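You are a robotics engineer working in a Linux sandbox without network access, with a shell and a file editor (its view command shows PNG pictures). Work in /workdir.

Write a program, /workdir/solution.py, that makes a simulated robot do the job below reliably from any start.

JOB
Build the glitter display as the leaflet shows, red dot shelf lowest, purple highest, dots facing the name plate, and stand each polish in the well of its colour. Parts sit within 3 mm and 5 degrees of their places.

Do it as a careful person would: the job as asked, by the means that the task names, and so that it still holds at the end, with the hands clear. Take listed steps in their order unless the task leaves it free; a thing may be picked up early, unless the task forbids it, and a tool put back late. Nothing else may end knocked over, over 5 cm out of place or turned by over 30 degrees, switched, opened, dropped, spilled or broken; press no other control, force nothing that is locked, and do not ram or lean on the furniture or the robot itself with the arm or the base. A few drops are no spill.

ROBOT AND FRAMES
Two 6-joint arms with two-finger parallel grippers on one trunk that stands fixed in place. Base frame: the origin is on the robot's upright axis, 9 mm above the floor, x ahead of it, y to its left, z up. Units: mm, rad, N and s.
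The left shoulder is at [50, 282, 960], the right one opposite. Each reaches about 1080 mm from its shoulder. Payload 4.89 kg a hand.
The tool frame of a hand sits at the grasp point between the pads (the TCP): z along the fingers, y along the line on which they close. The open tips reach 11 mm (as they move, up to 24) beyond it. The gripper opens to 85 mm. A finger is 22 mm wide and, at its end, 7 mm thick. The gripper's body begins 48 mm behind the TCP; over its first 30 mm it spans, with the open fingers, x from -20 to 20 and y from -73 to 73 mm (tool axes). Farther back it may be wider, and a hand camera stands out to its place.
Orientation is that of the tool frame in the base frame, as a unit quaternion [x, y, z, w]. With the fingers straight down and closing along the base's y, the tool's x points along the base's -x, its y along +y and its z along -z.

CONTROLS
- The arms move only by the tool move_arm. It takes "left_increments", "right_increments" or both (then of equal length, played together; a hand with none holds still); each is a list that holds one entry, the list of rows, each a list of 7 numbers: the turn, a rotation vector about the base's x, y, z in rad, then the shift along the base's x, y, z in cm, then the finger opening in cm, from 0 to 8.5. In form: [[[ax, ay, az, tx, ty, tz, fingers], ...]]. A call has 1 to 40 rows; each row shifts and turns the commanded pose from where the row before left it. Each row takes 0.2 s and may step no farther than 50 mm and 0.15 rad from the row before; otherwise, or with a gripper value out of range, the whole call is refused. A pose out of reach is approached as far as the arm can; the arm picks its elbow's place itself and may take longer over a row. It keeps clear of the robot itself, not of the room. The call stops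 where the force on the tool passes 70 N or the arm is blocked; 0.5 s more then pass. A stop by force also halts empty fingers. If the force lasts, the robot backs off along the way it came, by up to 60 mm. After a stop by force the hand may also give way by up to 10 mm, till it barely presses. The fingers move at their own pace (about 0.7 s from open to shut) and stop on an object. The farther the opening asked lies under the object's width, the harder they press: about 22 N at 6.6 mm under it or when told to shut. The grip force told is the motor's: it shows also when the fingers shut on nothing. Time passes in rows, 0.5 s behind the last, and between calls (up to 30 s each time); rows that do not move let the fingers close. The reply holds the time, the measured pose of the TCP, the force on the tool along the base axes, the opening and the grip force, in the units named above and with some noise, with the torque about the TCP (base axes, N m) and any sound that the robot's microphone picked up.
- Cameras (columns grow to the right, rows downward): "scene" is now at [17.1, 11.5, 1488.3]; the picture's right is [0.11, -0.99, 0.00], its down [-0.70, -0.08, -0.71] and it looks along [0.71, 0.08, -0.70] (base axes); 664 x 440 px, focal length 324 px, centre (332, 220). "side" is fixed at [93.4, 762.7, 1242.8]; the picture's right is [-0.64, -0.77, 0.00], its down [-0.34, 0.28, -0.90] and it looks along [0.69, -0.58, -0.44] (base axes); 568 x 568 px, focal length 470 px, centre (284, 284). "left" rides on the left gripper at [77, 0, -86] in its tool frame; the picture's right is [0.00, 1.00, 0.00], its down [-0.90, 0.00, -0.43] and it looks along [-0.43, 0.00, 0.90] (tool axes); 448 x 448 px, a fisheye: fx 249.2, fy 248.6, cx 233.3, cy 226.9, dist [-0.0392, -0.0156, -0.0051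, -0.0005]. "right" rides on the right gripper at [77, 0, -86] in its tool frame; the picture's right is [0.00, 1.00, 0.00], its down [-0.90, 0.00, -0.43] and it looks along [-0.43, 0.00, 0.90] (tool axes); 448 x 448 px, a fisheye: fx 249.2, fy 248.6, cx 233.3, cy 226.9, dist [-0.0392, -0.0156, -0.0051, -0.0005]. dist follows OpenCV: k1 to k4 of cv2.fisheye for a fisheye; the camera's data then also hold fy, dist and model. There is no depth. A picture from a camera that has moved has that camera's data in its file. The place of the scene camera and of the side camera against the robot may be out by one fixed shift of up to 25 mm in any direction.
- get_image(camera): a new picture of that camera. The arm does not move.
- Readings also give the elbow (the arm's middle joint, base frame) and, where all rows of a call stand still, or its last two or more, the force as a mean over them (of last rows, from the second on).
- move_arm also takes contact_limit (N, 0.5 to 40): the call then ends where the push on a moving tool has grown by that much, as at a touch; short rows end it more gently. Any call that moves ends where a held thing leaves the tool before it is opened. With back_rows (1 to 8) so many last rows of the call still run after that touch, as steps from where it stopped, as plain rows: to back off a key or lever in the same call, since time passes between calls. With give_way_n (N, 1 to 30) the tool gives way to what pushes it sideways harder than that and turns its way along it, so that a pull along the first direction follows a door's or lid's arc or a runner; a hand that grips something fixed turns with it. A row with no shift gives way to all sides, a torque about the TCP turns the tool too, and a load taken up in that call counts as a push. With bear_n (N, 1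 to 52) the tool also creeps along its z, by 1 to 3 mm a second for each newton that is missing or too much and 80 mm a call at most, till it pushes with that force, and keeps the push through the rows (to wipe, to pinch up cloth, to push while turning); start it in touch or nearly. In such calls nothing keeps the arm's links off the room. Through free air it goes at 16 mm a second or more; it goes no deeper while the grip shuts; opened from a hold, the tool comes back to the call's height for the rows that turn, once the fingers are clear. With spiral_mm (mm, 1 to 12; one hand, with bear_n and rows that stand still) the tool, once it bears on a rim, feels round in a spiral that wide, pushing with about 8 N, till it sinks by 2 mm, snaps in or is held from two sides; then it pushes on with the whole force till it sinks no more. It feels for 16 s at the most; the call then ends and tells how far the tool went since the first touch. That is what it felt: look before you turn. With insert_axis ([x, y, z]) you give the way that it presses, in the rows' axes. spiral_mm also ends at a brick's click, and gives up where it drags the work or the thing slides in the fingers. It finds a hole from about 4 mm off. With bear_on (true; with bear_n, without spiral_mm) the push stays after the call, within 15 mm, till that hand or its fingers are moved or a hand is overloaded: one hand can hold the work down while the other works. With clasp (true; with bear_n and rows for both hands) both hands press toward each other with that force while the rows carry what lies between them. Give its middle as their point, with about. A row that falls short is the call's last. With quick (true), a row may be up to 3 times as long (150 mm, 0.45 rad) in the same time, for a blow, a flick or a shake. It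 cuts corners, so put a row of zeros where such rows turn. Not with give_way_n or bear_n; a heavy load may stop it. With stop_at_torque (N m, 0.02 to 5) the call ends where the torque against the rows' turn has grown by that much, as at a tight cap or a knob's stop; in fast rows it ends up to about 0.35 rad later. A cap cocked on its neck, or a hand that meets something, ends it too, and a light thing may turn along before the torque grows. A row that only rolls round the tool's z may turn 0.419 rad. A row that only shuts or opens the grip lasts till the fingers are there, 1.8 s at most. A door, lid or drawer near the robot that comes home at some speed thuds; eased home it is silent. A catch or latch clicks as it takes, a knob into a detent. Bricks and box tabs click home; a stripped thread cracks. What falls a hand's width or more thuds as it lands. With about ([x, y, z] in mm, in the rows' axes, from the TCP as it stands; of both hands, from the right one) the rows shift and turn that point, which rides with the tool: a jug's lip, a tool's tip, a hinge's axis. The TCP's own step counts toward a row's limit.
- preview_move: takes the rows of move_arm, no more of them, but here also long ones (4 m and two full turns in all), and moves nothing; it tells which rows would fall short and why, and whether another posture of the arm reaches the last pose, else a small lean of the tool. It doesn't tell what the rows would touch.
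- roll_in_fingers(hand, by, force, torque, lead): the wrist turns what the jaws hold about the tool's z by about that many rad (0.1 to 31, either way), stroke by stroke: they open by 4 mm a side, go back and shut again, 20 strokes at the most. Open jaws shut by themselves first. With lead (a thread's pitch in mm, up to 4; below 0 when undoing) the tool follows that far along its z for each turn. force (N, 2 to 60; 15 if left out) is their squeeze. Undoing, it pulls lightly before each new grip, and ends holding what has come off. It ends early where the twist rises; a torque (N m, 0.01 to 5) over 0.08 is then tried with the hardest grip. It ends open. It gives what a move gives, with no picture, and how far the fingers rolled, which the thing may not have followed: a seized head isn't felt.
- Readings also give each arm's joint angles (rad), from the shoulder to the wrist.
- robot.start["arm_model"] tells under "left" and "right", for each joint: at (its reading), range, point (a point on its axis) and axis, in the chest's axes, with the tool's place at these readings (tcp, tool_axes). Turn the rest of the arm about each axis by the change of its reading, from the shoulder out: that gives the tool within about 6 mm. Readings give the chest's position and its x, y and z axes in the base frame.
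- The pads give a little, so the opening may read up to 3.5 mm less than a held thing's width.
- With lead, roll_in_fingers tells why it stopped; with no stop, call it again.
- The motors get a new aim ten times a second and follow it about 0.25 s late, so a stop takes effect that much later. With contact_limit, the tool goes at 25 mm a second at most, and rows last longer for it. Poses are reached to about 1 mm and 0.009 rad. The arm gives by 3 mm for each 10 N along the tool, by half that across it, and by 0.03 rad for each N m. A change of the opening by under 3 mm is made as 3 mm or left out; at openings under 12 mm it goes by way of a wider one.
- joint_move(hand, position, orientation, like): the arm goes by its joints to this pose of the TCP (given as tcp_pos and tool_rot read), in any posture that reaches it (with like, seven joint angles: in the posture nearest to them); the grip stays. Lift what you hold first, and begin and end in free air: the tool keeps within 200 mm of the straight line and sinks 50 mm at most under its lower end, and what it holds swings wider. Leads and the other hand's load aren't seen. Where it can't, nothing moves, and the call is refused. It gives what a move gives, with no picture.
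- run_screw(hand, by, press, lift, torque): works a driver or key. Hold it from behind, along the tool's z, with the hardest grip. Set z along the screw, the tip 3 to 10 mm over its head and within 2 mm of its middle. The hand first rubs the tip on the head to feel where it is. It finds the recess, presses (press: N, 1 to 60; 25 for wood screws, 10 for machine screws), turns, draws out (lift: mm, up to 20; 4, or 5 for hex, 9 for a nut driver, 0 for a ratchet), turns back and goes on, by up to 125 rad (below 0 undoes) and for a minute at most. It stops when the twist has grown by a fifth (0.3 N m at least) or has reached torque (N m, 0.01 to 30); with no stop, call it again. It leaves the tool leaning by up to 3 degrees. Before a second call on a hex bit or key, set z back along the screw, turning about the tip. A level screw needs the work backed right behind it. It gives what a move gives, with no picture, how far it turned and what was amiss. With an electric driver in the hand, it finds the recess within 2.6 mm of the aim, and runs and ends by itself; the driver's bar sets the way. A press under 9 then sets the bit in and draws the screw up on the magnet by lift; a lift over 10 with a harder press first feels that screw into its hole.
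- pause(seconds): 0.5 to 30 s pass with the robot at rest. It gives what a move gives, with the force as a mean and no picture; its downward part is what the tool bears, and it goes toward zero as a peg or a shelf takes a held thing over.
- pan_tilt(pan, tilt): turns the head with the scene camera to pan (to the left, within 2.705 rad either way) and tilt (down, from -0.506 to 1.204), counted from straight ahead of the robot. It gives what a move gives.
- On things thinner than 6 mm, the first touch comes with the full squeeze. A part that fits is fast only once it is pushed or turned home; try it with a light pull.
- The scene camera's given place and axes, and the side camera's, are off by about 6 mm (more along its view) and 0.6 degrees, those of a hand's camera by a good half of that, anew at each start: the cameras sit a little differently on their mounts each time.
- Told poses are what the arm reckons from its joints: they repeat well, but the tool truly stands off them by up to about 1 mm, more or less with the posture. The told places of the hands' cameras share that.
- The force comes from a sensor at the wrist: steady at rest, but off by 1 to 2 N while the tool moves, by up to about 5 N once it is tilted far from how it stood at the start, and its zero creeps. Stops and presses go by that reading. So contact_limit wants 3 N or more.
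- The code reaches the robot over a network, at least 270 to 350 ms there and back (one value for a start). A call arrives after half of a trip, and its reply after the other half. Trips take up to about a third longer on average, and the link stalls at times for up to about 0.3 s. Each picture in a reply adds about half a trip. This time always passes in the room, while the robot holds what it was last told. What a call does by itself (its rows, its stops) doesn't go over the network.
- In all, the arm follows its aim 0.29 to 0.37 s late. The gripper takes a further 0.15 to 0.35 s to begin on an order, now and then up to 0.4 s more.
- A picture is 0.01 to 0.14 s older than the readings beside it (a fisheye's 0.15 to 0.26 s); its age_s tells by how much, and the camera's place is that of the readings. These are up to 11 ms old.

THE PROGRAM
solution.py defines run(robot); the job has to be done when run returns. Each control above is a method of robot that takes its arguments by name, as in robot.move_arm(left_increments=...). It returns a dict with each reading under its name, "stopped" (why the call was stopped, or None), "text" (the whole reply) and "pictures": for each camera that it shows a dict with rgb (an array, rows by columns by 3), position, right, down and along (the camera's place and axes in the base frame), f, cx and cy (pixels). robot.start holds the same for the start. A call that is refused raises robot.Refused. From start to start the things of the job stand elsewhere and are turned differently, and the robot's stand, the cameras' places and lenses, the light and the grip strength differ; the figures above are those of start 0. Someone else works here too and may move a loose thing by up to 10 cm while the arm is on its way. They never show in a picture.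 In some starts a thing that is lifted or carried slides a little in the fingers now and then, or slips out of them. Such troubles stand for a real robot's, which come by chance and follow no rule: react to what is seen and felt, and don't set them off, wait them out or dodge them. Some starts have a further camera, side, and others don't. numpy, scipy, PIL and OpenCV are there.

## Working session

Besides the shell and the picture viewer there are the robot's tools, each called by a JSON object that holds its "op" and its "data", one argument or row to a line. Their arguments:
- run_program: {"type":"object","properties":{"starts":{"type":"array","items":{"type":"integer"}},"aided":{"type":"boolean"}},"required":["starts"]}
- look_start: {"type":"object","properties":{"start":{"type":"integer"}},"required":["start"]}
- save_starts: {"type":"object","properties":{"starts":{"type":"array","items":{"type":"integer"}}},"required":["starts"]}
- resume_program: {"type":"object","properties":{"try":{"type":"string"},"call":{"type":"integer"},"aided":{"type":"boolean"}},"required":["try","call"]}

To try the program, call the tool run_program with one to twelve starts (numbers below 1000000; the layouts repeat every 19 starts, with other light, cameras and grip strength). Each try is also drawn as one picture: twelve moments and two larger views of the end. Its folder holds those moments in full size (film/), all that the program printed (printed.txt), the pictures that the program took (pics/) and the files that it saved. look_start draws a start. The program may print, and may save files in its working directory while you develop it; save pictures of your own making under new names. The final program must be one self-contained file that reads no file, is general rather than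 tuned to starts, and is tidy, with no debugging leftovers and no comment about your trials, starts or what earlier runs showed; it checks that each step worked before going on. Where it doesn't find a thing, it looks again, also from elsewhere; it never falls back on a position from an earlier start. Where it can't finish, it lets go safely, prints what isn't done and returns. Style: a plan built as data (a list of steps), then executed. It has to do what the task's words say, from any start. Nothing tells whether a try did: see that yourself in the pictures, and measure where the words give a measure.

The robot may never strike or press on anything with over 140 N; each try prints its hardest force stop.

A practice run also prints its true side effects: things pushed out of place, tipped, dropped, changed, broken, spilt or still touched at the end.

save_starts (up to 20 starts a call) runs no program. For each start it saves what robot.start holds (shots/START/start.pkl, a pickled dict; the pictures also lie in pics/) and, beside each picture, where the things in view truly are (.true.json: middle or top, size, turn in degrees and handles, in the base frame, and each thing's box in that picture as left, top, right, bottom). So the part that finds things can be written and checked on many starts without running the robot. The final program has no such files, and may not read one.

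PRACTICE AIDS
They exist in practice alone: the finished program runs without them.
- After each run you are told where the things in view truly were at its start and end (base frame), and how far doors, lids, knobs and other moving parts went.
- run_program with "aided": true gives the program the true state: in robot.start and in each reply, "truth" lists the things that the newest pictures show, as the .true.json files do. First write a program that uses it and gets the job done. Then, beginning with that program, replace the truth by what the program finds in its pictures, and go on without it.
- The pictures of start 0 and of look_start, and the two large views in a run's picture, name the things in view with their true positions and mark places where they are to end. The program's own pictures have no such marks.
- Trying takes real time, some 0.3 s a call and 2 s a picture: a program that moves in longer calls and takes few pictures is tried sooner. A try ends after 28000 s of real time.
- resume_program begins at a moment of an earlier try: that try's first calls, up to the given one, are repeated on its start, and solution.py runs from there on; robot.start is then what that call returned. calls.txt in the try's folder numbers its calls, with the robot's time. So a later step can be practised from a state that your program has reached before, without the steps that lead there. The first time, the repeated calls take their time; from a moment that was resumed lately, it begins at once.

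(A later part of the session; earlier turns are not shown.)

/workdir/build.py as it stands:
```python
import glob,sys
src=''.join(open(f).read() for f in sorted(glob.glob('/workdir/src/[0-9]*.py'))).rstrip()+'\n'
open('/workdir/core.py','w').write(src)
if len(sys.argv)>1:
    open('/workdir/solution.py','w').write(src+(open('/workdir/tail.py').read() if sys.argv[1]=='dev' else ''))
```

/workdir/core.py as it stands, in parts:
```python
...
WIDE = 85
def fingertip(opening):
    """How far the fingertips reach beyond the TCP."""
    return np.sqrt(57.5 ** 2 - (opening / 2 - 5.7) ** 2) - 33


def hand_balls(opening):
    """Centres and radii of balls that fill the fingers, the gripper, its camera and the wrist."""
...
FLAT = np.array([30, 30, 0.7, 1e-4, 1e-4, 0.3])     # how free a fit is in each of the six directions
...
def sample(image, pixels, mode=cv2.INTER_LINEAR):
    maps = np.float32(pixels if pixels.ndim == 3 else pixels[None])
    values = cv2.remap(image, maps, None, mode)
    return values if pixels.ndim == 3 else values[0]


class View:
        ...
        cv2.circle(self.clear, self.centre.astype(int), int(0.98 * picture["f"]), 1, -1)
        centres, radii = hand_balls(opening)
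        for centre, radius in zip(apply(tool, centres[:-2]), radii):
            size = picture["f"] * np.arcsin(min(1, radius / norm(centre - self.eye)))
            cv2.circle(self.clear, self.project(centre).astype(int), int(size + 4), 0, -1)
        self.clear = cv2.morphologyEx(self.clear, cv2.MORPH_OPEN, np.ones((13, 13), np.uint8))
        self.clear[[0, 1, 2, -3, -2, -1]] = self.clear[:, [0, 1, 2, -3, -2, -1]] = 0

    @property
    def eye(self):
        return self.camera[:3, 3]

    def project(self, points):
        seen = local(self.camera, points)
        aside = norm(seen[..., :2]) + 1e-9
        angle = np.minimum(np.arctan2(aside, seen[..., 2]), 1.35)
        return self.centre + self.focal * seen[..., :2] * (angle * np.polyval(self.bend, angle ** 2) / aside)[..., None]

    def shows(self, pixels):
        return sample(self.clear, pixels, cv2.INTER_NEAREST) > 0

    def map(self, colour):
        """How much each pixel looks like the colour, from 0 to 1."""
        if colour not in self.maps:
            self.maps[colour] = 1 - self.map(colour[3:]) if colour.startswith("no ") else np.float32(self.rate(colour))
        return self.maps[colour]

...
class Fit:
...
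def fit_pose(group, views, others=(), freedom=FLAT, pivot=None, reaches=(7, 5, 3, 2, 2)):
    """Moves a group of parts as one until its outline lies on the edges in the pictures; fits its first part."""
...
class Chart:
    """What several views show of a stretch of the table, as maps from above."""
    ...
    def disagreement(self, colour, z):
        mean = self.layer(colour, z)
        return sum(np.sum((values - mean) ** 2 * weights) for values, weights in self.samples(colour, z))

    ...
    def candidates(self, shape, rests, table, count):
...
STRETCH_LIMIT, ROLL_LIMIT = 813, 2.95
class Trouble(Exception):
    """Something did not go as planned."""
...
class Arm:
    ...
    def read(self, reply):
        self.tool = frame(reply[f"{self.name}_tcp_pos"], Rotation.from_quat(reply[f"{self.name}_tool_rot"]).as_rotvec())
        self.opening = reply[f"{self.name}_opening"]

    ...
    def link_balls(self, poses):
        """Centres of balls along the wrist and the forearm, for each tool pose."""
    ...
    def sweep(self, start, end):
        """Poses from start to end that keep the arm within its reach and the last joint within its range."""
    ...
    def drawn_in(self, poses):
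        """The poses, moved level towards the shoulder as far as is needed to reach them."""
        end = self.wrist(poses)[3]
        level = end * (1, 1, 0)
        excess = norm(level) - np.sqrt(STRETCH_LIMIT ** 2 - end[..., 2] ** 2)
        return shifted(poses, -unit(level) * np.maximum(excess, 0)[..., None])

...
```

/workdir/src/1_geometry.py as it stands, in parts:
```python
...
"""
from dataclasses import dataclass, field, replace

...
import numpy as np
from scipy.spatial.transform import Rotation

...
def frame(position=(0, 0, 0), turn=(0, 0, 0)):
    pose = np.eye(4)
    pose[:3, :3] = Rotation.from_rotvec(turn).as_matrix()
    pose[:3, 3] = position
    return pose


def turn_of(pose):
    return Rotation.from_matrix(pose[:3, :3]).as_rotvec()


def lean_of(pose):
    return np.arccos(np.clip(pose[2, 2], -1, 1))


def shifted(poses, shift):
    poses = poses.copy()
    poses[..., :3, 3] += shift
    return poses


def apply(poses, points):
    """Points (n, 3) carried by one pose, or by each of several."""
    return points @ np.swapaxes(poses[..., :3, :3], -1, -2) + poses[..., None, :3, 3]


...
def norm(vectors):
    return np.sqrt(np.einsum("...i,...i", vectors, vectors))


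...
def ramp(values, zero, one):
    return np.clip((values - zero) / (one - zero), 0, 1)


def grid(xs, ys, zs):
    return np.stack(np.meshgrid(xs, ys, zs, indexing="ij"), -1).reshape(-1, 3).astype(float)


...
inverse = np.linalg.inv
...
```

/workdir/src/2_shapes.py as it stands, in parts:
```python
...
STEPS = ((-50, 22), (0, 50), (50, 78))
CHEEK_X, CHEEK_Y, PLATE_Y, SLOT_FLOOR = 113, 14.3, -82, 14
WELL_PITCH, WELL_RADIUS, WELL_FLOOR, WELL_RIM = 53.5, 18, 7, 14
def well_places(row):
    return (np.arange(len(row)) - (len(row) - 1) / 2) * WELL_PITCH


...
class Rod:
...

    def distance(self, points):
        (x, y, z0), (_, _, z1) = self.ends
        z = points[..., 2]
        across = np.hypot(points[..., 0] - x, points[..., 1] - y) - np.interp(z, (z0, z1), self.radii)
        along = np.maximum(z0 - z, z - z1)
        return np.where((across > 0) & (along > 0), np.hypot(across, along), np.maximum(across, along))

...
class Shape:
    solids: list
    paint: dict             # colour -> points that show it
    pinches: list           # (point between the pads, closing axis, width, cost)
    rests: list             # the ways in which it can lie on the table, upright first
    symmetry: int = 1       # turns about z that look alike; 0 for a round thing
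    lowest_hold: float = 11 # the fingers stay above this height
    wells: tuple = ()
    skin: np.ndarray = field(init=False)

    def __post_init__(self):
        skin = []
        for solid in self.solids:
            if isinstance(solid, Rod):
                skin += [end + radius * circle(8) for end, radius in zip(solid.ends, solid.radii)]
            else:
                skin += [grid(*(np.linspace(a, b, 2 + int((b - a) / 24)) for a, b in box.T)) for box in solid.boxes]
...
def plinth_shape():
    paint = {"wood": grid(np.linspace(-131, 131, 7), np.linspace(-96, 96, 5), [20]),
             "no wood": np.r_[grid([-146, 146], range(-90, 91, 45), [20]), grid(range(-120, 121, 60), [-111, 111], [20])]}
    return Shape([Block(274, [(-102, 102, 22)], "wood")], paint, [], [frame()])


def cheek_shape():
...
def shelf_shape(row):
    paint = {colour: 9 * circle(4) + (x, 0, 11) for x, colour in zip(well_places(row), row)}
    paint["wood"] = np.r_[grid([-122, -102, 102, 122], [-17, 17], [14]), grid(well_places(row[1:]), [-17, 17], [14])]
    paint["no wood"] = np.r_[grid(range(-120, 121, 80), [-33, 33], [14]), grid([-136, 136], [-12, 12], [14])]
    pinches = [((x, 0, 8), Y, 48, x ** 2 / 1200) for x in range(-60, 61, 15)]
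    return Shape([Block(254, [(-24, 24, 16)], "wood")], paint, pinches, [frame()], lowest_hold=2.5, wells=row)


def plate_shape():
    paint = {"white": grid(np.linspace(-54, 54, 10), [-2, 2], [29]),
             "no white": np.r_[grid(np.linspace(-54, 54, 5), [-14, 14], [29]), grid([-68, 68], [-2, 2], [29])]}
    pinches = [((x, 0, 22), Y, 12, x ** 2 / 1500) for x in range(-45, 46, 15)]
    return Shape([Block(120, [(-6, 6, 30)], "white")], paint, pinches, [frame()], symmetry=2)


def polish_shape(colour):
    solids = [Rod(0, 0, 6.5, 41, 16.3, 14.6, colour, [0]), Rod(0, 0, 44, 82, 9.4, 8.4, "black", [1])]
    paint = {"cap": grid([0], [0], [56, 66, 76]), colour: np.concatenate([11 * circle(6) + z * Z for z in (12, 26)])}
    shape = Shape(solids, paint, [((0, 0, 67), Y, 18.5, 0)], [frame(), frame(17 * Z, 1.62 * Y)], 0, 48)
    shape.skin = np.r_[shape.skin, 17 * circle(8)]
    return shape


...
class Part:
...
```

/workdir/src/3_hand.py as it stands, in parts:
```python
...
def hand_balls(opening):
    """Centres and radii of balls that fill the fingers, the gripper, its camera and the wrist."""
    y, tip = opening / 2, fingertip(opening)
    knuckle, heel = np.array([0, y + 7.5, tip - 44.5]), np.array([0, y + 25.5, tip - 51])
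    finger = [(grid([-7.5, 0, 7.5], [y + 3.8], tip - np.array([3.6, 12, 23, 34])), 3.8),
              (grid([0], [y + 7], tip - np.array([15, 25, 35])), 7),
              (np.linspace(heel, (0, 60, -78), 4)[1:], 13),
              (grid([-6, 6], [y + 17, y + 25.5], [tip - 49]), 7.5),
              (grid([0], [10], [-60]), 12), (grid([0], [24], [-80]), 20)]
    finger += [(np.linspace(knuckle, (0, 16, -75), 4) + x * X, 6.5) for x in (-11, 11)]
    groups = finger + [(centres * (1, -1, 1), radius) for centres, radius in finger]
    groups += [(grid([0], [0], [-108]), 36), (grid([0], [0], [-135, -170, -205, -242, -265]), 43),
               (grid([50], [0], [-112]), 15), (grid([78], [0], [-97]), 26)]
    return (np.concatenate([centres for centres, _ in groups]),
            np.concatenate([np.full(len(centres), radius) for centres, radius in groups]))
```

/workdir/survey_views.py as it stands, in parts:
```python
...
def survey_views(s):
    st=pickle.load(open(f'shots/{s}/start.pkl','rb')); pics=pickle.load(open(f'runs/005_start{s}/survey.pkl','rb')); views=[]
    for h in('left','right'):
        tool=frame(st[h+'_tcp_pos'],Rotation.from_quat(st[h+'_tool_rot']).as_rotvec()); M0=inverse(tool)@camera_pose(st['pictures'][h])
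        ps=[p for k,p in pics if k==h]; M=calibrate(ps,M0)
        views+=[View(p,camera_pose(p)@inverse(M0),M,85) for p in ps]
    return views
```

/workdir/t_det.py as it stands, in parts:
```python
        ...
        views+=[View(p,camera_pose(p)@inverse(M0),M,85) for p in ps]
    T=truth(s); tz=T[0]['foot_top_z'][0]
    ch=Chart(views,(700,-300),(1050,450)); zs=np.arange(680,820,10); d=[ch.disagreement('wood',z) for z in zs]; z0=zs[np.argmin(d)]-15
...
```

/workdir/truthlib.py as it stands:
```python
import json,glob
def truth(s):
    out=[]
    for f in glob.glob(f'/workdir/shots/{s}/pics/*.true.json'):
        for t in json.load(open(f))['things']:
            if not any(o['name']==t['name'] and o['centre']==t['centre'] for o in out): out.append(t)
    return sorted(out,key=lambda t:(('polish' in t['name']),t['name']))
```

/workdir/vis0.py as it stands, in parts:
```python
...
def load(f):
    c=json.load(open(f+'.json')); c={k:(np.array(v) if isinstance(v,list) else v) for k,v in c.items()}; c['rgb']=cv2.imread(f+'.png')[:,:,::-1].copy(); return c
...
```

```bash
cd /workdir && cat > src/6_planner.py <<'E'
# ---------------------------------------------------------------------------------------------
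# Choosing grasps and routes
# ---------------------------------------------------------------------------------------------

PLAY = 11           # the fingers open by so much more than the part's width
HOVER = 45          # the height of the last look over a part's place
CRUISE = 105        # hand and load travel at least so high over the table
LINK_RADIUS = 46


def clearance(centres, radii, parts, enough=25):
    """For each row of balls, its distance from the nearest part."""
    radii = np.broadcast_to(radii, centres.shape[:2])
    least = np.full(len(centres), float(enough))
    for part in parts:
        skin = apply(part.pose, part.shape.skin)
        beyond = np.maximum(skin.min(0) - centres, centres - skin.max(0))
        near = np.maximum(np.maximum(beyond[..., 0], beyond[..., 1]), beyond[..., 2]) < radii + enough
        np.minimum.at(least, np.nonzero(near)[0], part.distance(centres[near]) - radii[near])
    return least


def grasps_of(shape, up):
    """Tool poses in the shape's frame, with widths and costs, for when its direction `up` points up."""
    grasps = []
    for point, axis, width, cost in shape.pinches:
        centres, radii = hand_balls(width)
        for lean, closing in product(np.radians(np.arange(-60, 61, 7.5)), (axis, -axis)):
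            along = Rotation.from_rotvec(lean * axis).apply(-Z)
            tool = frame(point + (11 - fingertip(width)) * along)
            tool[:3, :3] = np.c_[np.cross(closing, along), closing, along]
            corners = grid([-11, 11], [0], [fingertip(width)])
            lift = 0
            for direction, floor in ((Z, shape.lowest_hold), (up, np.min(shape.skin @ up) + 2.5)):
                lift = lift + direction * max(0, floor - np.min((apply(tool, corners) + lift) @ direction))
            tool = shifted(tool, lift)
            if abs(axis @ up) < 0.6 and np.min(shape.distance(apply(tool, centres)) - radii) > -0.5:
                grasps.append((tool, width, cost + 2.5 * lean ** 2 + 0.3 * norm(lift)))
    return [np.array(column) for column in zip(*grasps)]


@dataclass
class Move:
    """One arm's carrying of a part from where it is to a goal."""
    arm: Arm
    part: Part
    grasp: np.ndarray       # the tool's pose in the part's frame
    width: float
    goal: np.ndarray
    final: bool             # whether the goal is the part's seat and not a spot on the table


class Planner:
    def __init__(self, arms, scene):
        self.arms, self.scene = arms, scene

    def pose_costs(self, arm, tools, widths, obstacles):
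        """How awkward it is for the arm to take or leave a part at each tool pose; infinite if it cannot."""
        stretch = np.maximum(arm.stretch(tools), arm.stretch(shifted(tools, HOVER * Z)))
        roll = abs(arm.roll(tools))
        possible = (stretch < STRETCH_LIMIT - 2) & (roll < ROLL_LIMIT) & (tools[:, 2, 2] < -0.45)
        costs = np.where(possible, 2 * ramp(stretch, 770, STRETCH_LIMIT) ** 2 + 0.15 * roll, np.inf)
        for width in set(widths[possible]):
            chosen = possible & (widths == width)
            hand, radii = hand_balls(width + PLAY)
            links = arm.link_balls(tools[chosen])
            centres = np.concatenate([apply(tools[chosen], hand), links], 1)
            radii = 1.12 * np.r_[radii, np.full(links.shape[1], LINK_RADIUS)]
            room = np.min([clearance(centres + rise * Z, radii, obstacles, 12) for rise in (0, 20, HOVER)], 0)
            height = np.min((centres[..., 2] - radii)[:, radii > 15], 1) - self.scene.table
            costs[chosen] += np.where((room > 1.5) & (height > 10),
                                      4 * ramp(room, 12, 1.5) ** 2 + ramp(height, 100, 10), np.inf)
        return costs

    def options(self, part, grasps, pose, so_far=0.0):
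        """For each arm and grasp: the cost with the part at that pose, and the best of its turns that look alike."""
        tools, widths, _ = grasps
        count = part.shape.symmetry or (24 if lean_of(pose) < 0.8 else 1)
        turns = np.array([frame(turn=2 * np.pi * i / count * Z) for i in range(count)])
        costs = np.zeros((count, len(self.arms), len(tools))) + so_far
        for index, arm in enumerate(self.arms):
            usable = np.isfinite(costs[0, index])
            poses = (pose @ turns[:, None] @ tools[usable]).reshape(-1, 4, 4)
            costs[:, index, usable] += self.pose_costs(arm, poses, np.tile(widths[usable], count),
                                                       self.scene.others(part)).reshape(count, -1)
        return costs.min(0), turns[costs.argmin(0)]

    def next_move(self, part, seat):
        """The move that takes the part to its seat, or else to a spot from where it can be taken there."""
        grasps = grasps_of(part.shape, part.pose[2, :3])
        taking, turns = self.options(part, grasps, part.pose, grasps[2])

        def move_to(goal):
            costs, end_turns = self.options(part, grasps, goal, taking)
            best = np.unravel_index(costs.argmin(), costs.shape)
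            return costs[best], Move(self.arms[best[0]], part, turns[best] @ grasps[0][best[1]], grasps[1][best[1]],
                                     goal @ end_turns[best] @ inverse(turns[best]), goal is seat)

        upright = grasps_of(part.shape, Z)
        seating = self.options(part, upright, seat, upright[2])[0]
        if np.isinf(taking.min() + seating.min()):
            raise Trouble("no hand can get at " + ("it" if np.isinf(taking.min()) else "its seat"))
        moves = [move_to(seat)]
        if moves[0][0] > taking.min() + seating.min() + 5:
            for spot in self.spots(part)[:200]:
                cost, move = move_to(spot)
                if np.isfinite(cost):
                    cost += 4 + self.options(part, upright, spot, seating)[0].min()
                if np.isfinite(cost):
                    moves.append((cost, move))
                if len(moves) > 20:
                    break
        cost, move = min(moves, key=lambda entry: entry[0])
        if np.isinf(cost):
            raise Trouble("no way was found to take it to its seat")
        move.cost = cost
        return move

    def spots(self, part):
        """Free upright poses on the table, those in easy reach of both arms first."""
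        yaws = np.arange(12 // (part.shape.symmetry or 12)) * np.pi / 6
        places = grid(range(560, 1000, 40), range(-480, 481, 40), [self.scene.table])
        poses = np.array([frame(place, yaw * Z) for place in places for yaw in yaws])
        poses = poses[self.scene.on_table(apply(poses, part.shape.skin)).all(1)]
        room = clearance(apply(poses, part.shape.skin), 0, self.scene.others(part), 60)
        far = np.max([norm(poses[:, :3, 3] - arm.root) for arm in self.arms], 0)
        return [poses[i] for i in np.argsort(far - 2 * room) if room[i] > 20]

    def route(self, arm, goal):
        """Poses that lead up, across and down to the goal, as low as is safe for the arm and its load."""
        hand, radii = hand_balls(arm.opening if arm.load else WIDE)
        if arm.load:
            skin = apply(arm.held, arm.load.shape.skin)
            hand, radii = np.r_[hand, skin], np.r_[radii, np.full(len(skin), 6)]
        for height in self.scene.table + np.arange(CRUISE, 400, 15):
            ends = [arm.drawn_in(shifted(pose, max(0, height - pose[2, 3]) * Z)) for pose in (arm.aim, goal)]
            across = arm.sweep(*ends)
            checked = np.r_[across, (across[1:] + across[:-1]) / 2]
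            centres, obstacles = apply(checked, hand), self.scene.others(arm.load)
            if (np.min(centres[..., 2] - radii) > self.scene.table + CRUISE - 10
                    and clearance(centres, radii, obstacles).min() > 15
                    and clearance(arm.link_balls(checked), LINK_RADIUS, obstacles).min() > 20):
                return [ends[0], *across, ends[1], goal]
        raise Trouble("no free route was found")


E
sed -i 's/^from dataclasses import dataclass, field, replace/from dataclasses import dataclass, field, replace\nfrom itertools import product/; s/^from scipy.spatial.transform import Rotation/from scipy.spatial import Delaunay\nfrom scipy.spatial.transform import Rotation/' src/1_geometry.py
cat > src/45_scene.py <<'E'
E
rm src/45_scene.py; mv src/6_planner.py src/7_planner.py; mv src/5_arm.py src/6_arm.py
cat > src/5_scene.py <<'E'
# ---------------------------------------------------------------------------------------------
# What stands where
# ---------------------------------------------------------------------------------------------

SURE = {"plinth": 0.6, "cheek": 0.5, "shelf": 0.6, "plate": 0.42, "polish": 0.33}    # least score of a true fit


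def slot_marks(pose, views):
    """How clearly the slots show where they would be in a plinth at this pose, and not in one turned round."""
    cuts = [grid([x], PLATE_Y + np.linspace(-9, 9, 13), [20]) for x in range(-50, 51, 20)]
    cuts += [grid(x + np.linspace(-11, 11, 13), [y], [20]) for x in (-CHEEK_X, CHEEK_X) for y in (72, 78, 84)]
    return sum(sample(view.map("groove") * view.clear, view.project(apply(pose, np.array(cuts)))).max(1).sum()
               for view in views)


class Scene:
    def __init__(self, parts):
        self.plinth = Part("plinth", plinth_shape())
        self.parts = [self.plinth, *parts]
        self.table = None       # its height
        self.ground = None      # the part of it that the kit was spread over

    def others(self, *excluded):
        return [part for part in self.parts if part.found and part not in excluded]

    def missing(self):
        return [part for part in self.parts if not part.found and part.seat is None]

    def group(self, part):
        """The part with all that is built into it."""
        return [part] + [other for other in self.parts if part is self.plinth and other.seat is not None]

    def put(self, part, pose):
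        for member in self.group(part):
            member.pose, member.found = pose if member is part else pose @ member.seat, True

    def on_table(self, points):
        return self.ground.find_simplex(points[..., :2]) >= 0

    def mark_ground(self):
        self.ground = Delaunay(np.concatenate([apply(part.pose, part.shape.skin)[:, :2] for part in self.others()]))

    def fit(self, part, guess, views, beside=(), **options):
        """Fits the part, with all that is built into it, in the four views that show it best."""
        skin = apply(guess, part.shape.skin)
        views = sorted(views, key=lambda view: norm(view.eye - guess[:3, 3]) - 1000 * view.shows(view.project(skin)).mean())
        group = self.group(part)
        placed = [replace(member, pose=guess if member is part else guess @ member.seat) for member in group]
        return fit_pose(placed, views[:4], [*self.others(*group), *beside], **options)

    def find_table(self, views):
        """Finds the plinth, and with it the table's height."""
        chart = Chart(views, (640, -350), (1100, 450))
        level = min(range(660, 860, 10), key=lambda z: chart.disagreement("wood", z)) - 15
        fits = [self.fit(self.plinth, guess, views, freedom=FLAT + (0, 0, 20, 0, 0, 0))
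                for guess in chart.candidates(self.plinth.shape, [frame()], level, 4)]
        best = max(fits, key=lambda fit: fit.score, default=Fit(frame()))
        if best.score > SURE["plinth"]:
            self.table = best.pose[2, 3]

    def identify(self, views, low, high, fallen=False):
        """Looks for the missing parts in a stretch of the table."""
        chart = Chart(views, low, high)
        for part in self.missing():
            rests = part.shape.rests if fallen else part.shape.rests[:1]
            fits = [self.fit(part, guess, views) for guess in chart.candidates(part.shape, rests, self.table, 6)]
            fits = [fit for fit in fits if fit.score > SURE[part.kind] and fit.seen > 0.3]
            if fits:
                pose = self.fit(part, max(fits, key=lambda fit: fit.score).pose, views).pose
                if part is self.plinth:
                    pose = max(pose, pose @ frame(turn=np.pi * Z), key=lambda turned: slot_marks(turned, views))
                self.put(part, shifted(pose, (self.table - np.min(apply(pose, part.shape.skin)[:, 2])) * Z))


E
python3 - <<'E'
def sub(f,a,b,n=1):
    s=open(f).read(); assert s.count(a)>=1,(f,a); open(f,'w').write(s.replace(a,b,n))
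sub('/workdir/src/2_shapes.py','''    def distance(self, points):
        return self.shape.distance(local''','''    @property
    def kind(self):
        return self.name.split()[-1]

    def distance(self, points):
        return self.shape.distance(local''')
E
cat > src/8_plan.py <<'E'
# ---------------------------------------------------------------------------------------------
# The job
# ---------------------------------------------------------------------------------------------

@dataclass(eq=False)
class Step:
    part: Part
    seat: np.ndarray            # the part's pose in the plinth's frame
    needs: list                 # the steps that have to be done before
    way_in: tuple = ((0, 0, HOVER), (0, 0, 13))     # the places that the part passes, from its seat


def make_plan():
    """The leaflet's steps, in its order."""
    cheeks = [Step(Part(f"{side} cheek", cheek_shape()), frame((x, CHEEK_Y, SLOT_FLOOR)), [])
              for side, x in (("left", -CHEEK_X), ("right", CHEEK_X))]
    shelves = []
    for row, (y, z) in zip(ROWS, STEPS):
        shelves.append(Step(Part(f"{row[0]} dot shelf", shelf_shape(row)), frame((0, CHEEK_Y + y, SLOT_FLOOR + z)),
                            cheeks + shelves, way_in=((0, -4, HOVER), (0, -4, 20), (0, 0, 17))))
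    polishes = [Step(Part(f"{colour} polish", polish_shape(colour)), shelf.seat @ frame((x, 0, WELL_FLOOR)), shelves)
                for shelf, row in zip(shelves, ROWS) for colour, x in zip(row, well_places(row))]
    plate = Step(Part("name plate", plate_shape()), frame((0, PLATE_Y, SLOT_FLOOR)), shelves)
    return [*cheeks, *shelves, *reversed(polishes), plate]


E
cat > t_plan.py <<'E'
import sys,pickle,time,types
from core import *
from truthlib import truth
np.set_printoptions(suppress=True,precision=0,linewidth=200)
for s in map(int,sys.argv[1:]):
    st=pickle.load(open(f'shots/{s}/start.pkl','rb')); rob=types.SimpleNamespace(start=st)
    arms=[Arm(rob,h) for h in('left','right')]; plan=make_plan(); sc=Scene([p.part for p in plan]); T=truth(s); sc.table=T[0]['foot_top_z'][0]
    for p in sc.parts:
        key={'polish':p.name.split()[0]+' glitter','cheek':'cheek'}.get(p.kind,p.name)
        tt=[t for t in T if key in t['name']]
        if tt: t=tt[0]; T.remove(t); sc.put(p,frame([*t['centre'][:2],sc.table],np.radians(t['yaw'])*Z))
    sc.mark_ground(); pl=Planner(arms,sc); out=[]; t0=time.time()
    for step in plan:
        p=step.part; seat=sc.plinth.pose@step.seat; o=p.name[:3]+p.kind[0].upper()+':'
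        if p.found:
          try:
            for i in range(4):
                m=pl.next_move(p,seat); tool=m.goal@m.grasp
                o+=f"{m.arm.name[0]}{np.degrees(np.arccos(-tool[2,2])):.0f}({m.cost:.0f})"
                sc.put(p,m.goal)
                if m.final: break
          except Trouble as e: o+='!!!'+str(e)
          out.append(o)
        p.seat=step.seat; sc.put(p,seat)
    print(s,sc.plinth.pose[:2,3],np.degrees(turn_of(sc.plinth.pose)[2]).round(),f'{time.time()-t0:.0f}s',' '.join(out),flush=True)
E
python3 build.py; export OMP_NUM_THREADS=1; (python3 t_plan.py 0 1 2 3 4 5 6 7 8 9 > /tmp/a.txt 2>&1 &  python3 t_plan.py 10 11 12 13 14 15 16 17 18 > /tmp/b.txt 2>&1; wait); cat /tmp/a.txt /tmp/b.txt
```

```text
0 [855. 115.] -90.0 2s lefC:l45(3) rigC:r15(0) redS:l0(2) golS:l8(9) teaP:l23(0) oraP:r45(2) purP:r45(4) blaP:r15(0) pinP:!!!no hand can get at it greP:l0(0) golP:l38(1) navP:r8(0) silP:r15(0) redP:r23(1) namP:!!!no hand can get at its seat
1 [889. 143.] 91.0 5s lefC:r15(5)l0(1) rigC:l15(2) redS:l8(3) golS:l0(2) teaP:l23(1) oraP:r23(0) purP:l0(0) blaP:r38(5) pinP:l8(0) greP:l8(0) golP:r30(1) navP:l7(1) silP:r30(6)l8(1) redP:l15(1) namP:!!!no hand can get at its seat
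2 [833.   8.] -95.0 2s lefC:r23(3) rigC:r0(0) redS:l0(2) golS:l0(3) teaP:r15(0) oraP:l23(0) purP:r23(1) blaP:r0(0) pinP:r8(0) greP:r15(0) golP:r22(1) navP:r23(0) silP:r0(0) redP:r8(0) namP:!!!no hand can get at its seat
3 [900. 114.] -95.0 2s lefC:r23(8)l8(0) rigC:r15(1) redS:l0(2) golS:l8(4) teaP:r38(2) oraP:r52(4) purP:l23(0) blaP:l23(0) pinP:l38(1) greP:l15(0) golP:l23(1) navP:r15(0) silP:l23(0) redP:l30(1) namP:!!!no hand can get at it
4 [881.  50.] 171.0 3s lefC:r30(6) rigC:r8(0) redS:l30(17)r15(6) golS:l0(10)l8(2) teaP:r23(1) oraP:r15(0) purP:r23(0) blaP:l8(0) pinP:l8(0) greP:l23(1) golP:r30(3) navP:l30(1) silP:l30(1) redP:l23(1) namP:!!!no hand can get at its seat
5 [906. 175.] -176.0 4s lefC:r8(8)l38(4) rigC:l30(2) redS:l0(3) golS:l0(3) teaP:r23(0) oraP:l15(0) purP:r53(4) blaP:l0(0) pinP:l8(0) greP:l38(2) golP:l45(4) navP:l23(1) silP:r30(5)l7(0) redP:l15(0) namP:!!!no hand can get at its seat
6 [836.  39.] -92.0 2s lefC:r23(2) rigC:r0(0) redS:l0(2) golS:l0(2) teaP:r23(0) oraP:r30(1) purP:l15(0) blaP:r8(0) pinP:l8(0) greP:r30(1) golP:r23(1) navP:l0(0) silP:r8(0) redP:r8(0) namP:!!!no hand can get at its seat
7 [802. 205.] -82.0 2s lefC:l15(0) rigC:r15(0) redS:l0(3) golS:l0(2) teaP:l30(1) oraP:l0(0) purP:l0(0) blaP:l0(0) pinP:r38(1) greP:r30(2) golP:r45(3) navP:r15(0) silP:l8(0) redP:r23(1) namP:!!!no hand can get at its seat
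8 [903. 158.] -84.0 2s lefC:l15(5) rigC:l23(1) redS:l0(5) golS:l8(3) teaP:r53(3) oraP:l23(0) purP:l38(1) blaP:l30(1) pinP:l15(0) greP:l8(0) golP:r60(6) navP:r30(1) silP:l8(0) redP:l8(0) namP:!!!no hand can get at its seat
9 [812. 211.] -85.0 3s lefC:l15(0) rigC:l15(0) redS:l0(2) golS:l0(2) teaP:l8(0) oraP:l23(1) purP:l38(1) blaP:l0(0) pinP:l23(0) greP:l0(0) golP:l15(0) navP:r15(0) silP:l0(0) redP:r30(1) namP:!!!no hand can get at its seat
10 [888.   4.] 178.0 4s lefC:r30(4) rigC:r0(0) redS:l8(3) golS:l8(4) teaP:r8(0) oraP:r15(0) purP:r23(0) blaP:r30(1) pinP:l15(0) greP:r15(2) golP:r30(3) navP:l8(0) silP:r15(2) redP:r38(6)l23(1) namP:!!!no hand can get at its seat
11 [934. 143.] -14.0 4s lefC:r45(3) rigC:r0(8)l38(4) redS:l8(3) golS:l8(3) teaP:r30(6)l30(1) oraP:r60(5) purP:r53(3) blaP:l38(2) pinP:l30(1) greP:l15(0) golP:r30(1) navP:l38(2) silP:l23(1) redP:l8(0) namP:!!!no hand can get at its seat
12 [858. -23.] -4.0 2s lefC:r8(0) rigC:r53(5) redS:l8(3) golS:l8(2) teaP:r30(1) oraP:r15(0) purP:r8(0) blaP:r30(1) pinP:r15(0) greP:r8(0) golP:r0(0) navP:r23(1) silP:r8(0) redP:r0(0) namP:!!!no hand can get at its seat
13 [ 868. -105.] -87.0 2s lefC:r23(3) rigC:r0(0) redS:l15(4) golS:r8(3) teaP:r45(3) oraP:r30(1) purP:r23(0) blaP:r23(1) pinP:r8(0) greP:r8(0) golP:r15(0) navP:r0(0) silP:r0(0) redP:r0(0) namP:!!!no hand can get at its seat
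14 [800.  63.] -82.0 2s lefC:r15(1) rigC:r8(0) redS:l0(2) golS:l0(3) teaP:r15(0) oraP:l15(0) purP:l8(0) blaP:r7(0) pinP:r45(3) greP:r15(0) golP:r23(1) navP:r8(0) silP:r15(0) redP:r30(1) namP:!!!no hand can get at its seat
/workdir/t_plan.py:19: RuntimeWarning: invalid value encountered in arccos
  o+=f"{m.arm.name[0]}{np.degrees(np.arccos(-tool[2,2])):.0f}({m.cost:.0f})"
15 [871. 168.] -161.0 2s lefC:l30(2) rigC:rnan(1) redS:lnan(2) golS:lnan(2) teaP:lnan(0) oraP:r30(1) purP:r37(3) blaP:lnan(0) pinP:l7(0) greP:l7(0) golP:l37(2) navP:l37(2) silP:lnan(0) redP:l7(0) namP:!!!no hand can get at its seat
16 [895.   1.] 154.0 4s lefC:r30(3) rigC:r0(0) redS:l15(15)r23(6) golS:l0(9)l15(3) teaP:r8(0) oraP:r8(0) purP:r15(0) blaP:r8(0) pinP:r15(0) greP:r15(1) golP:r23(1) navP:r15(1) silP:r15(3) redP:r15(7)l30(3) namP:!!!no hand can get at its seat
17 [855.  73.] -173.0 3s lefC:l37(3) rigC:r7(0) redS:lnan(2) golS:lnan(2) teaP:r7(0) oraP:r30(1) purP:l22(0) blaP:r7(0) pinP:r15(1) greP:l15(0) golP:l22(1) navP:r37(2) silP:lnan(0) redP:r45(6)l15(0) namP:!!!no hand can get at its seat
18 [878. 184.] 171.0 8s lefC:r8(7)l23(3) rigC:r8(2) redS:l0(8)l0(2) golS:l0(2) teaP:l15(0) oraP:r30(1) purP:l15(0) blaP:l0(0) pinP:l22(1) greP:l15(0) golP:r8(5)l23(1) navP:l8(0) silP:l0(0) redP:r0(4)l15(0) namP:!!!no hand can get at its seat
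```

```bash
cd /workdir && python3 - <<'E'
from truthlib import truth
import numpy as np
for s in list(range(19))+[22]:
    T=truth(s); p=[t for t in T if 'plate' in t['name']][0]; c=p['centre']
    print(s,c[:2],p['yaw'],round(min(np.hypot(c[0]-60,c[1]-y) for y in(-420,420))),end=' | ')
print()
for s in (3,22): print([(t['name'].split()[1],t['centre'][:2],t['yaw']) for t in truth(s)][:16])
print([ (np.array(truth(s+19)[0]['centre'])-truth(s)[0]['centre']).tolist() for s in range(19)])
E
```

```text
0 [673.0, 200.0] 124.0 651 | 1 [658.0, 221.0] -106.0 630 | 2 [658.0, 5.0] 48.0 728 | 3 [1031.0, -42.0] 90.0 1042 | 4 [701.0, 75.0] -95.0 728 | 5 [814.0, -264.0] 72.0 770 | 6 [625.0, 89.0] -119.0 655 | 7 [627.0, 148.0] 84.0 629 | 8 [721.0, 258.0] 71.0 681 | 9 [659.0, 130.0] 123.0 666 | 10 [693.0, 239.0] -59.0 658 | 11 [705.0, 19.0] 52.0 759 | 12 [653.0, -129.0] -95.0 661 | 13 [692.0, -444.0] -91.0 632 | 14 [684.0, -164.0] -3.0 674 | 15 [642.0, 200.0] 56.0 622 | 16 [664.0, -219.0] -113.0 637 | 17 [669.0, -17.0] -91.0 730 | 18 [687.0, 187.0] 110.0 669 | 22 [1031.0, -42.0] 90.0 1042 | 
[('plinth', [900.0, 114.0], -95.0), ('dot', [924.0, 323.0], -2.0), ('plate', [1031.0, -42.0], 90.0), ('dot', [928.0, 407.0], 1.0), ('cheek', [885.0, -74.0], -96.0), ('cheek', [887.0, -111.0], -94.0), ('orange', [916.0, -235.0], -178.0), ('black', [686.0, -287.0], 88.0), ('navy', [861.0, -343.0], -29.0), ('green', [752.0, -120.0], 75.0), ('silver', [750.0, -255.0], 105.0), ('purple', [674.0, -55.0], 73.0), ('teal', [1017.0, -168.0], 113.0), ('gold', [815.0, -200.0], -60.0), ('pink', [898.0, -164.0], -174.0), ('red', [694.0, -350.0], -51.0)]
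[('plinth', [900.0, 114.0], -95.0), ('dot', [924.0, 323.0], -2.0), ('plate', [1031.0, -42.0], 90.0), ('dot', [928.0, 407.0], 1.0), ('cheek', [885.0, -74.0], -96.0), ('cheek', [887.0, -111.0], -94.0), ('orange', [916.0, -235.0], -178.0), ('black', [686.0, -287.0], 88.0), ('navy', [861.0, -343.0], -29.0), ('green', [752.0, -120.0], 75.0), ('silver', [750.0, -255.0], 105.0), ('purple', [674.0, -55.0], 73.0), ('teal', [1017.0, -168.0], 113.0), ('gold', [815.0, -200.0], -60.0), ('pink', [898.0, -164.0], -174.0), ('red', [694.0, -350.0], -51.0)]
[[0.0, 0.0, 2.0], [0.0, 0.0, -5.0], [0.0, 0.0, -12.0], [0.0, 0.0, 3.0], [0.0, 0.0, 7.0], [0.0, 0.0, -7.0], [0.0, 0.0, 0.0], [0.0, 0.0, 16.0], [0.0, 0.0, -3.0], [0.0, 0.0, 1.0], [0.0, 0.0, -6.0], [0.0, 1.0, -1.0], [0.0, 0.0, -10.0], [0.0, 0.0, 16.0], [0.0, 0.0, 3.0], [0.0, 0.0, 15.0], [0.0, 0.0, -3.0], [0.0, 0.0, -6.0], [0.0, 0.0, -16.0]]
```

View /workdir/runs/005_start3/pics/026_right.png

```text
The path /workdir/runs/005_start3/pics/026_right.png does not exist. Please provide a valid path.
```

```bash
cd /workdir && cat > ed.py <<'E'
def sub(f,a,b,n=1):
    f='/workdir/'+f; s=open(f).read(); assert s.count(a)>=1,(f,a); open(f,'w').write(s.replace(a,b,n))
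def between(f,a,b,new):
    f='/workdir/'+f; s=open(f).read(); i=s.index(a); j=s.index(b,i) if b else len(s); open(f,'w').write(s[:i]+new+s[j:])
E
python3 - <<'E'
from ed import *
between('src/3_hand.py','    knuckle, heel =','    groups = finger','''    knuckle, heel = np.array([0, y + 7.5, tip - 44.5]), np.array([0, y + 25.5, tip - 51])
    crank = np.array([0, 56 + 0.07 * opening, -63 - 0.28 * opening])
    finger = [(grid([-7.5, 0, 7.5], [y + 3.8], tip - np.array([3.6, 12, 23, 34])), 3.8),
              (grid([-2, 2], [y + 6.8], tip - np.array([17, 26, 35])), 6.8),
              (np.linspace(heel, crank, 4)[1:] + 4 * Y, 11),
              (grid([0], [10], [-58]), 12), (grid([0], [22], [-76]), 20)]
    finger += [(np.linspace(heel, crank, 4) + x * X, 7) for x in (-6, 6)]
    finger += [(np.linspace(knuckle, (0, 14, -75), 4) + x * X, 6.5) for x in (-12, 12)]
''')
f='src/2_shapes.py'
between(f,'    symmetry: int = 1','    wells: tuple','''    symmetry: int = 1       # turns about z that look alike; 0 for a round thing
    hem: float = 11         # the fingers stay above this height
    play: float = 9         # they let go by opening so much wider than the part
''')
sub(f,'lowest_hold=2.5','hem=2.5')
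sub(f,'''[frame(), frame(17 * Z, 1.62 * Y)], 0, 48)''','''[frame(), frame(17 * Z, 1.62 * Y)], symmetry=0, hem=48)''')
sub(f,'''x ** 2 / 1500) for x in range(-45, 46, 15)]''','''x ** 2 / 2500) for x in (-50, -42, -26.75, 0, 26.75, 42, 50)]''')
sub(f,'symmetry=2)','symmetry=2, hem=16, play=4)')
f='src/7_planner.py'
between(f,'PLAY = 11','HOVER','')
between(f,'def clearance','    def spots','''def clearance(centres, radii, parts, enough=25):
    """For each part, its distance from each row of balls."""
    radii = np.broadcast_to(radii, centres.shape[:2])
    distances = np.full((len(parts), len(centres)), float(enough))
    for part, least in zip(parts, distances):
        skin = apply(part.pose, part.shape.skin)
        beyond = np.maximum(skin.min(0) - centres, centres - skin.max(0))
        near = np.maximum(np.maximum(beyond[..., 0], beyond[..., 1]), beyond[..., 2]) < radii + enough
        np.minimum.at(least, np.nonzero(near)[0], part.distance(centres[near]) - radii[near])
    return distances


class Grasps:
    """The ways to take a shape whose direction `up` points up, as tool poses in its frame."""

    def __init__(self, shape, up):
        rows = []
        for (point, axis, width, cost), lean, sign in product(shape.pinches, np.radians(range(-60, 61, 6)), (1, -1)):
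            along = Rotation.from_rotvec(lean * axis).apply(-Z)
            tool = frame(point + (11 - fingertip(width)) * along)
            tool[:3, :3] = np.c_[np.cross(sign * axis, along), sign * axis, along]
            for direction, floor in ((Z, shape.hem), (up, np.min(shape.skin @ up) + 2.5)):
                lift = max(0, floor - np.min(apply(tool, grid([-11, 11], [0], [fingertip(width)])) @ direction))
                tool, cost = shifted(tool, lift * direction), cost + 0.3 * lift
            centres, radii = hand_balls(width)
            if abs(axis @ up) < 0.6 and np.min(shape.distance(apply(tool, centres)) - radii) > -0.5:
                # A thin part can be taken askew: it swings into line as the fingers shut.
                manners = [(0, 12, 0), (0, 6, 2)] + [(skew, 22, 8) for skew in (-0.26, 0.26) if width <= 16]
                rows += [(tool, tool @ frame(turn=skew * X), width, width + play, cost + 2.5 * lean ** 2 + extra)
                         for skew, play, extra in manners]
        self.holding, self.taking, self.widths, self.openings, self.costs = map(np.array, zip(*rows))


@dataclass
class Move:
    """One arm's carrying of a part from where it is to a goal."""
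    arm: Arm
    part: Part
    taking: np.ndarray      # the tool's pose in the part's frame before the fingers shut
    holding: np.ndarray     # and after
    width: float
    opening: float
    goal: np.ndarray
    final: bool             # whether the goal is the part's seat and not a spot on the table
    cost: float


class Planner:
    def __init__(self, arms, scene):
        self.arms, self.scene = arms, scene

    def tool_costs(self, arm, tools, openings, obstacles):
        """How awkward it is for the arm to take or leave a part at each tool pose; infinite if it cannot."""
        stretch = np.maximum(arm.stretch(tools), arm.stretch(shifted(tools, HOVER * Z)))
        roll = abs(arm.roll(tools))
        possible = (stretch < STRETCH_LIMIT - 2) & (roll < ROLL_LIMIT) & (tools[:, 2, 2] < -0.45)
        costs = np.where(possible, 2 * ramp(stretch, 770, STRETCH_LIMIT) ** 2 + 0.15 * roll, np.inf)
        for opening in set(openings[possible]):
            chosen = possible & (openings == opening)
            hand, radii = hand_balls(opening)
            links = arm.link_balls(tools[chosen])
            centres = np.concatenate([apply(tools[chosen], hand), links], 1)
            radii = np.r_[radii, np.full(links.shape[1], LINK_RADIUS)]
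            bulky = radii > 20
            room = np.min([clearance(centres + rise * Z, radii + 5 * bulky, obstacles, 12) for rise in (0, 20, HOVER)], 0)
            height = np.min((centres[..., 2] - radii)[:, bulky], 1) - self.scene.table
            costs[chosen] += np.where((room.min(0) > 0.3) & (height > 15),
                                      4 * np.sum(ramp(room, 12, 0) ** 3, 0) + ramp(height, 100, 15), np.inf)
        return costs

    def options(self, shape, pose, tools, openings, so_far, obstacles):
        """For each arm and grasp: the cost with the shape at that pose, and the best of its turns that look alike."""
        count = shape.symmetry or (24 if lean_of(pose) < 0.8 else 1)
        turns = np.array([frame(turn=2 * np.pi * i / count * Z) for i in range(count)])
        costs = np.zeros((count, len(self.arms), len(tools))) + so_far
        for index, arm in enumerate(self.arms):
            usable = np.isfinite(costs[0, index])
            poses = (pose @ turns[:, None] @ tools[usable]).reshape(-1, 4, 4)
            costs[:, index, usable] += self.tool_costs(arm, poses, np.tile(openings[usable], count),
                                                       obstacles).reshape(count, -1)
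        return costs.min(0), turns[costs.argmin(0)]

    def taking(self, part, grasps, obstacles):
        return self.options(part.shape, part.pose, grasps.taking, grasps.openings, grasps.costs, obstacles)

    def leaving(self, part, grasps, goal, so_far):
        return self.options(part.shape, goal, grasps.holding, grasps.widths + part.shape.play, so_far,
                            self.scene.others(part))

    def gets_cut_off(self, part, built):
        """Whether the part can be taken now, but hardly once the given parts stand."""
        grasps, around = Grasps(part.shape, part.pose[2, :3]), self.scene.others(part)
        return self.taking(part, grasps, around + built)[0].min() > self.taking(part, grasps, around)[0].min() + 3

    def next_move(self, part, seat, direct=True):
        """The move that takes the part to its seat, or else to a spot from where it can be taken there."""
        grasps, upright = Grasps(part.shape, part.pose[2, :3]), Grasps(part.shape, Z)
        taking, turns = self.taking(part, grasps, self.scene.others(part))
        seating = self.leaving(part, upright, seat, upright.costs)[0]
        if np.isinf(taking.min() + seating.min()):
            raise Trouble("no hand can get at " + ("it" if np.isinf(taking.min()) else "its seat"))

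        def move_to(goal):
            costs, end_turns = self.leaving(part, grasps, goal, taking)
            arm, i = best = np.unravel_index(costs.argmin(), costs.shape)
            return Move(self.arms[arm], part, turns[best] @ grasps.taking[i], turns[best] @ grasps.holding[i],
                        grasps.widths[i], grasps.openings[i], goal @ end_turns[best] @ inverse(turns[best]),
                        goal is seat, costs[best])

        moves = [move_to(seat)] if direct else []
        if not direct or moves[0].cost > taking.min() + seating.min() + 4:
            for spot in self.spots(part)[:200]:
                move = move_to(spot)
                if np.isfinite(move.cost):
                    move.cost += 3 + self.options(part.shape, spot, upright.taking, upright.openings, seating,
                                                  self.scene.others(part))[0].min()
                if np.isfinite(move.cost):
                    moves.append(move)
                if len(moves) > 20:
                    break
        moves = [move for move in moves if np.isfinite(move.cost)]
        if not moves:
            raise Trouble("no way was found to take it to its seat")
        return min(moves, key=lambda move: move.cost)

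''')
sub(f,'self.scene.others(part), 60)','self.scene.others(part), 60).min(0)')
sub('t_plan.py',"out=[]; t0=time.time()","""out=[]; t0=time.time(); gold=plan[3].part.pose
    for i,step in enumerate(plan):
        if step.part.found and pl.gets_cut_off(step.part,[replace(q.part,pose=sc.plinth.pose@q.seat) for q in plan[:i]]):
            m=pl.next_move(step.part,sc.plinth.pose@step.seat,False); sc.put(step.part,m.goal); out.append(f'PRE {step.part.name} {m.cost:.0f}')""")
sub('t_plan.py',"        if p.found:","        if not p.found: sc.put(p,gold)\n        if p.found:")
sub('t_plan.py',"np.degrees(np.arccos(-tool[2,2]))","180-np.degrees(lean_of(tool))")
sub('t_plan.py',"          out.append(o)","          if p.kind!='polish' or i or m.cost>3 or '!' in o: out.append(o+(f' x{apply(m.holding,np.array([[0,0,13.]]))[0,0]:.0f}' if p.kind=='plate' else ''))")
E
python3 build.py; export OMP_NUM_THREADS=1; (python3 t_plan.py 0 1 2 3 4 5 6 7 8 9 > /tmp/a.txt 2>&1 &  python3 t_plan.py 10 11 12 13 14 15 16 17 18 > /tmp/b.txt 2>&1; wait); cat /tmp/a.txt /tmp/b.txt
```

```text
Traceback (most recent call last):
  File "/workdir/t_plan.py", line 22, in <module>
    m=pl.next_move(p,seat); tool=m.goal@m.grasp
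                                        ^^^^^^^
AttributeError: 'Move' object has no attribute 'grasp'
Traceback (most recent call last):
  File "/workdir/t_plan.py", line 22, in <module>
    m=pl.next_move(p,seat); tool=m.goal@m.grasp
                                        ^^^^^^^
AttributeError: 'Move' object has no attribute 'grasp'
```

```bash
cd /workdir && sed -i 's/m.goal@m.grasp/m.goal@m.holding/' t_plan.py; cat > allplan.sh <<'E'
cd /workdir; python3 build.py; export OMP_NUM_THREADS=1; (python3 t_plan.py 0 1 2 3 4 5 6 7 8 9 > /tmp/a.txt 2>&1 &  python3 t_plan.py 10 11 12 13 14 15 16 17 18 > /tmp/b.txt 2>&1; wait); cat /tmp/a.txt /tmp/b.txt
E
bash allplan.sh
```

```text
0 [855. 115.] -90.0 18s PRE gold dot shelf 9 PRE pink polish 6 lefC:l42(3) rigC:r12(0) redS:l0(2) golS:l0(2) purS:l12(8) namP:l0(9) x-27
1 [889. 143.] 91.0 23s lefC:r6(4)l6(0) rigC:l12(3) redS:l12(3) golS:l0(2) purS:l0(2) blaP:r36(4) silP:r24(4)l12(1) namP:l48(12) x-50
2 [833.   8.] -95.0 16s lefC:r24(1) rigC:r0(0) redS:l0(2) golS:l6(3) purS:r24(4) namP:r0(9) x27
3 [900. 114.] -95.0 13s lefC:l18(3) rigC:r12(1) redS:l0(2) golS:l6(4) purS:!!!no hand can get at its seat oraP:r48(3) namP:!!!no hand can get at it x-0
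4 [881.  50.] 171.0 17s lefC:r30(5) rigC:r6(0) redS:l30(16)r18(6) golS:l0(8)l6(2) purS:l0(8)l6(3) namP:l0(9) x-27
5 [906. 175.] -176.0 21s lefC:r6(7)l36(3) rigC:l30(2) redS:l0(2) golS:l0(2) purS:l6(3) purP:r48(4) silP:r30(4)l6(0) namP:r54(13) x-50
6 [836.  39.] -92.0 15s lefC:r24(2) rigC:r0(0) redS:l0(2) golS:l0(2) purS:l18(4) namP:r0(9) x-27
7 [802. 205.] -82.0 16s lefC:l12(0) rigC:r18(0) redS:l0(2) golS:l0(2) purS:l0(2) namP:l0(9) x-27
8 [903. 158.] -84.0 14s lefC:l18(2) rigC:l18(1) redS:l0(3) golS:l6(3) purS:l30(6) teaP:r48(3) golP:r54(5) namP:l0(9) x27
9 [812. 211.] -85.0 17s lefC:l18(0) rigC:l12(0) redS:l0(2) golS:l0(2) purS:l0(2) namP:l0(9) x-27
10 [888.   4.] 178.0 15s lefC:r36(4) rigC:r0(0) redS:l6(3) golS:l6(4) purS:l12(6) redP:r42(5) namP:l0(9) x-27
11 [934. 143.] -14.0 25s lefC:r36(3) rigC:r0(7)l36(4) redS:l6(2) golS:l6(3) purS:l6(3) teaP:r30(5)l24(1) oraP:r12(3)l18(0) namP:l0(10) x-27
12 [858. -23.] -4.0 14s lefC:r6(0) rigC:r54(5) redS:l12(3) golS:l6(2) purS:l0(2) namP:r0(9) x27
13 [ 868. -105.] -87.0 14s lefC:r24(2) rigC:r0(0) redS:l18(4) golS:r6(3) purS:r24(6) namP:r0(9) x27
14 [800.  63.] -82.0 15s lefC:r18(1) rigC:r6(0) redS:l0(2) golS:l0(2) purS:l6(4) namP:r0(9) x27
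15 [871. 168.] -161.0 17s lefC:l30(2) rigC:r0(1) redS:l0(2) golS:l0(2) purS:l6(3) namP:l0(9) x27
16 [895.   1.] 154.0 17s lefC:r30(3) rigC:r0(0) redS:l18(13)r18(6) golS:l0(8)l12(3) purS:l0(8)r6(3) redP:r24(5) namP:l0(11) x-27
17 [855.  73.] -173.0 14s lefC:l36(3) rigC:r6(0) redS:l0(2) golS:l0(2) purS:l6(3) redP:r42(6) namP:l0(10) x27
18 [878. 184.] 171.0 33s lefC:r12(6)l24(3) rigC:r6(2) redS:l0(7)l0(2) golS:l0(2) purS:l0(2) golP:r6(4)l24(1) redP:r0(3)l12(0) namP:l0(9) x27
```

```bash
cd /workdir && cat > /tmp/q.py <<'E'
import sys,pickle,time,types
sys.path.insert(0,'/workdir')
from core import *
from truthlib import truth
np.set_printoptions(suppress=True,precision=0,linewidth=200)
for s in (3,0,8,13,10):
    st=pickle.load(open(f'shots/{s}/start.pkl','rb')); rob=types.SimpleNamespace(start=st)
    arms=[Arm(rob,h) for h in('left','right')]; plan=make_plan(); T=truth(s); t=T[0]; P=frame([*t['centre'][:2],750],np.radians(t['yaw'])*Z)
    G=Grasps(plan[4].part.shape,Z); seat=P@plan[4].seat
    px=apply(G.holding,np.array([[0,0,fingertip(48)-11]]))[:,0,0].round(); lean=np.degrees(np.arcsin(G.holding[:,0,2])).round()
    for rise in (18,45):
      o=[]
      for x in (0,15,30,45,60):
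        S=np.array([np.where(abs(a.roll(seat@G.holding))<2.95,a.stretch(shifted(seat@G.holding,rise*Z)),9999) for a in arms]); S[:,abs(px)!=x]=9999
        a,i=np.unravel_index(S.argmin(),S.shape); o.append(f'x{x}: {"lr"[a]} {lean[i]:.0f} {S[a,i]:.0f} (flat {S[:,lean==0].min():.0f})')
      print(s,rise,o)
pl=frame((1031,-42,740),np.pi/2*Z); G=Grasps(plate_shape(),Z); a=arms[1]
for sk in (0,.26,.4,.52):
    tl=np.concatenate([pl@G.holding@frame(turn=k*sk*X) for k in(1,-1)]); S=np.where((abs(a.roll(tl))<2.95)&(tl[:,2,2]<-.45),a.stretch(tl),9999); i=S.argmin(); print(sk,S[i],tl[i][:3,2]*100,a.roll(tl[i]))
E
python3 /tmp/q.py
```

```text
3 18 ['x0: l 60 823 (flat 863)', 'x15: l 60 823 (flat 859)', 'x30: l 60 823 (flat 856)', 'x45: r -60 818 (flat 853)', 'x60: r -60 811 (flat 850)']
3 45 ['x0: l 60 826 (flat 868)', 'x15: l 60 825 (flat 865)', 'x30: r -60 825 (flat 862)', 'x45: r -60 818 (flat 859)', 'x60: r -60 812 (flat 856)']
0 18 ['x0: l 60 756 (flat 819)', 'x15: l 60 755 (flat 814)', 'x30: l 60 754 (flat 809)', 'x45: l 60 754 (flat 805)', 'x60: l 60 754 (flat 801)']
0 45 ['x0: l 60 758 (flat 825)', 'x15: l 60 757 (flat 820)', 'x30: l 60 757 (flat 815)', 'x45: l 60 757 (flat 811)', 'x60: l 60 757 (flat 807)']
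8 18 ['x0: l 60 776 (flat 849)', 'x15: l 60 774 (flat 844)', 'x30: l 60 773 (flat 838)', 'x45: l 60 771 (flat 833)', 'x60: l 60 771 (flat 829)']
8 45 ['x0: l 60 778 (flat 855)', 'x15: l 60 776 (flat 849)', 'x30: l 60 775 (flat 844)', 'x45: l 60 774 (flat 839)', 'x60: l 60 773 (flat 835)']
13 18 ['x0: r -60 783 (flat 835)', 'x15: r -60 783 (flat 831)', 'x30: r -60 783 (flat 827)', 'x45: r -60 783 (flat 823)', 'x60: r -54 784 (flat 820)']
13 45 ['x0: r -60 785 (flat 841)', 'x15: r -60 785 (flat 837)', 'x30: r -60 785 (flat 833)', 'x45: r -60 786 (flat 829)', 'x60: l 60 787 (flat 826)']
10 18 ['x0: r -60 645 (flat 808)', 'x15: r -60 632 (flat 795)', 'x30: r -60 620 (flat 781)', 'x45: r -60 607 (flat 768)', 'x60: r -60 594 (flat 755)']
10 45 ['x0: r -60 644 (flat 814)', 'x15: r -60 631 (flat 801)', 'x30: r -60 618 (flat 787)', 'x45: r -60 606 (flat 774)', 'x60: r -60 593 (flat 761)']
0 869.5476313159842 [  0.  87. -50.] -1.6270127247758595
0.26 820.0631651174526 [ 26.  72. -65.] -1.2778097636447068
0.4 799.9818769412319 [ 39.  62. -68.] -1.1893307384509064
0.52 786.058189776702 [ 50.  58. -64.] -1.1006533648111558
```

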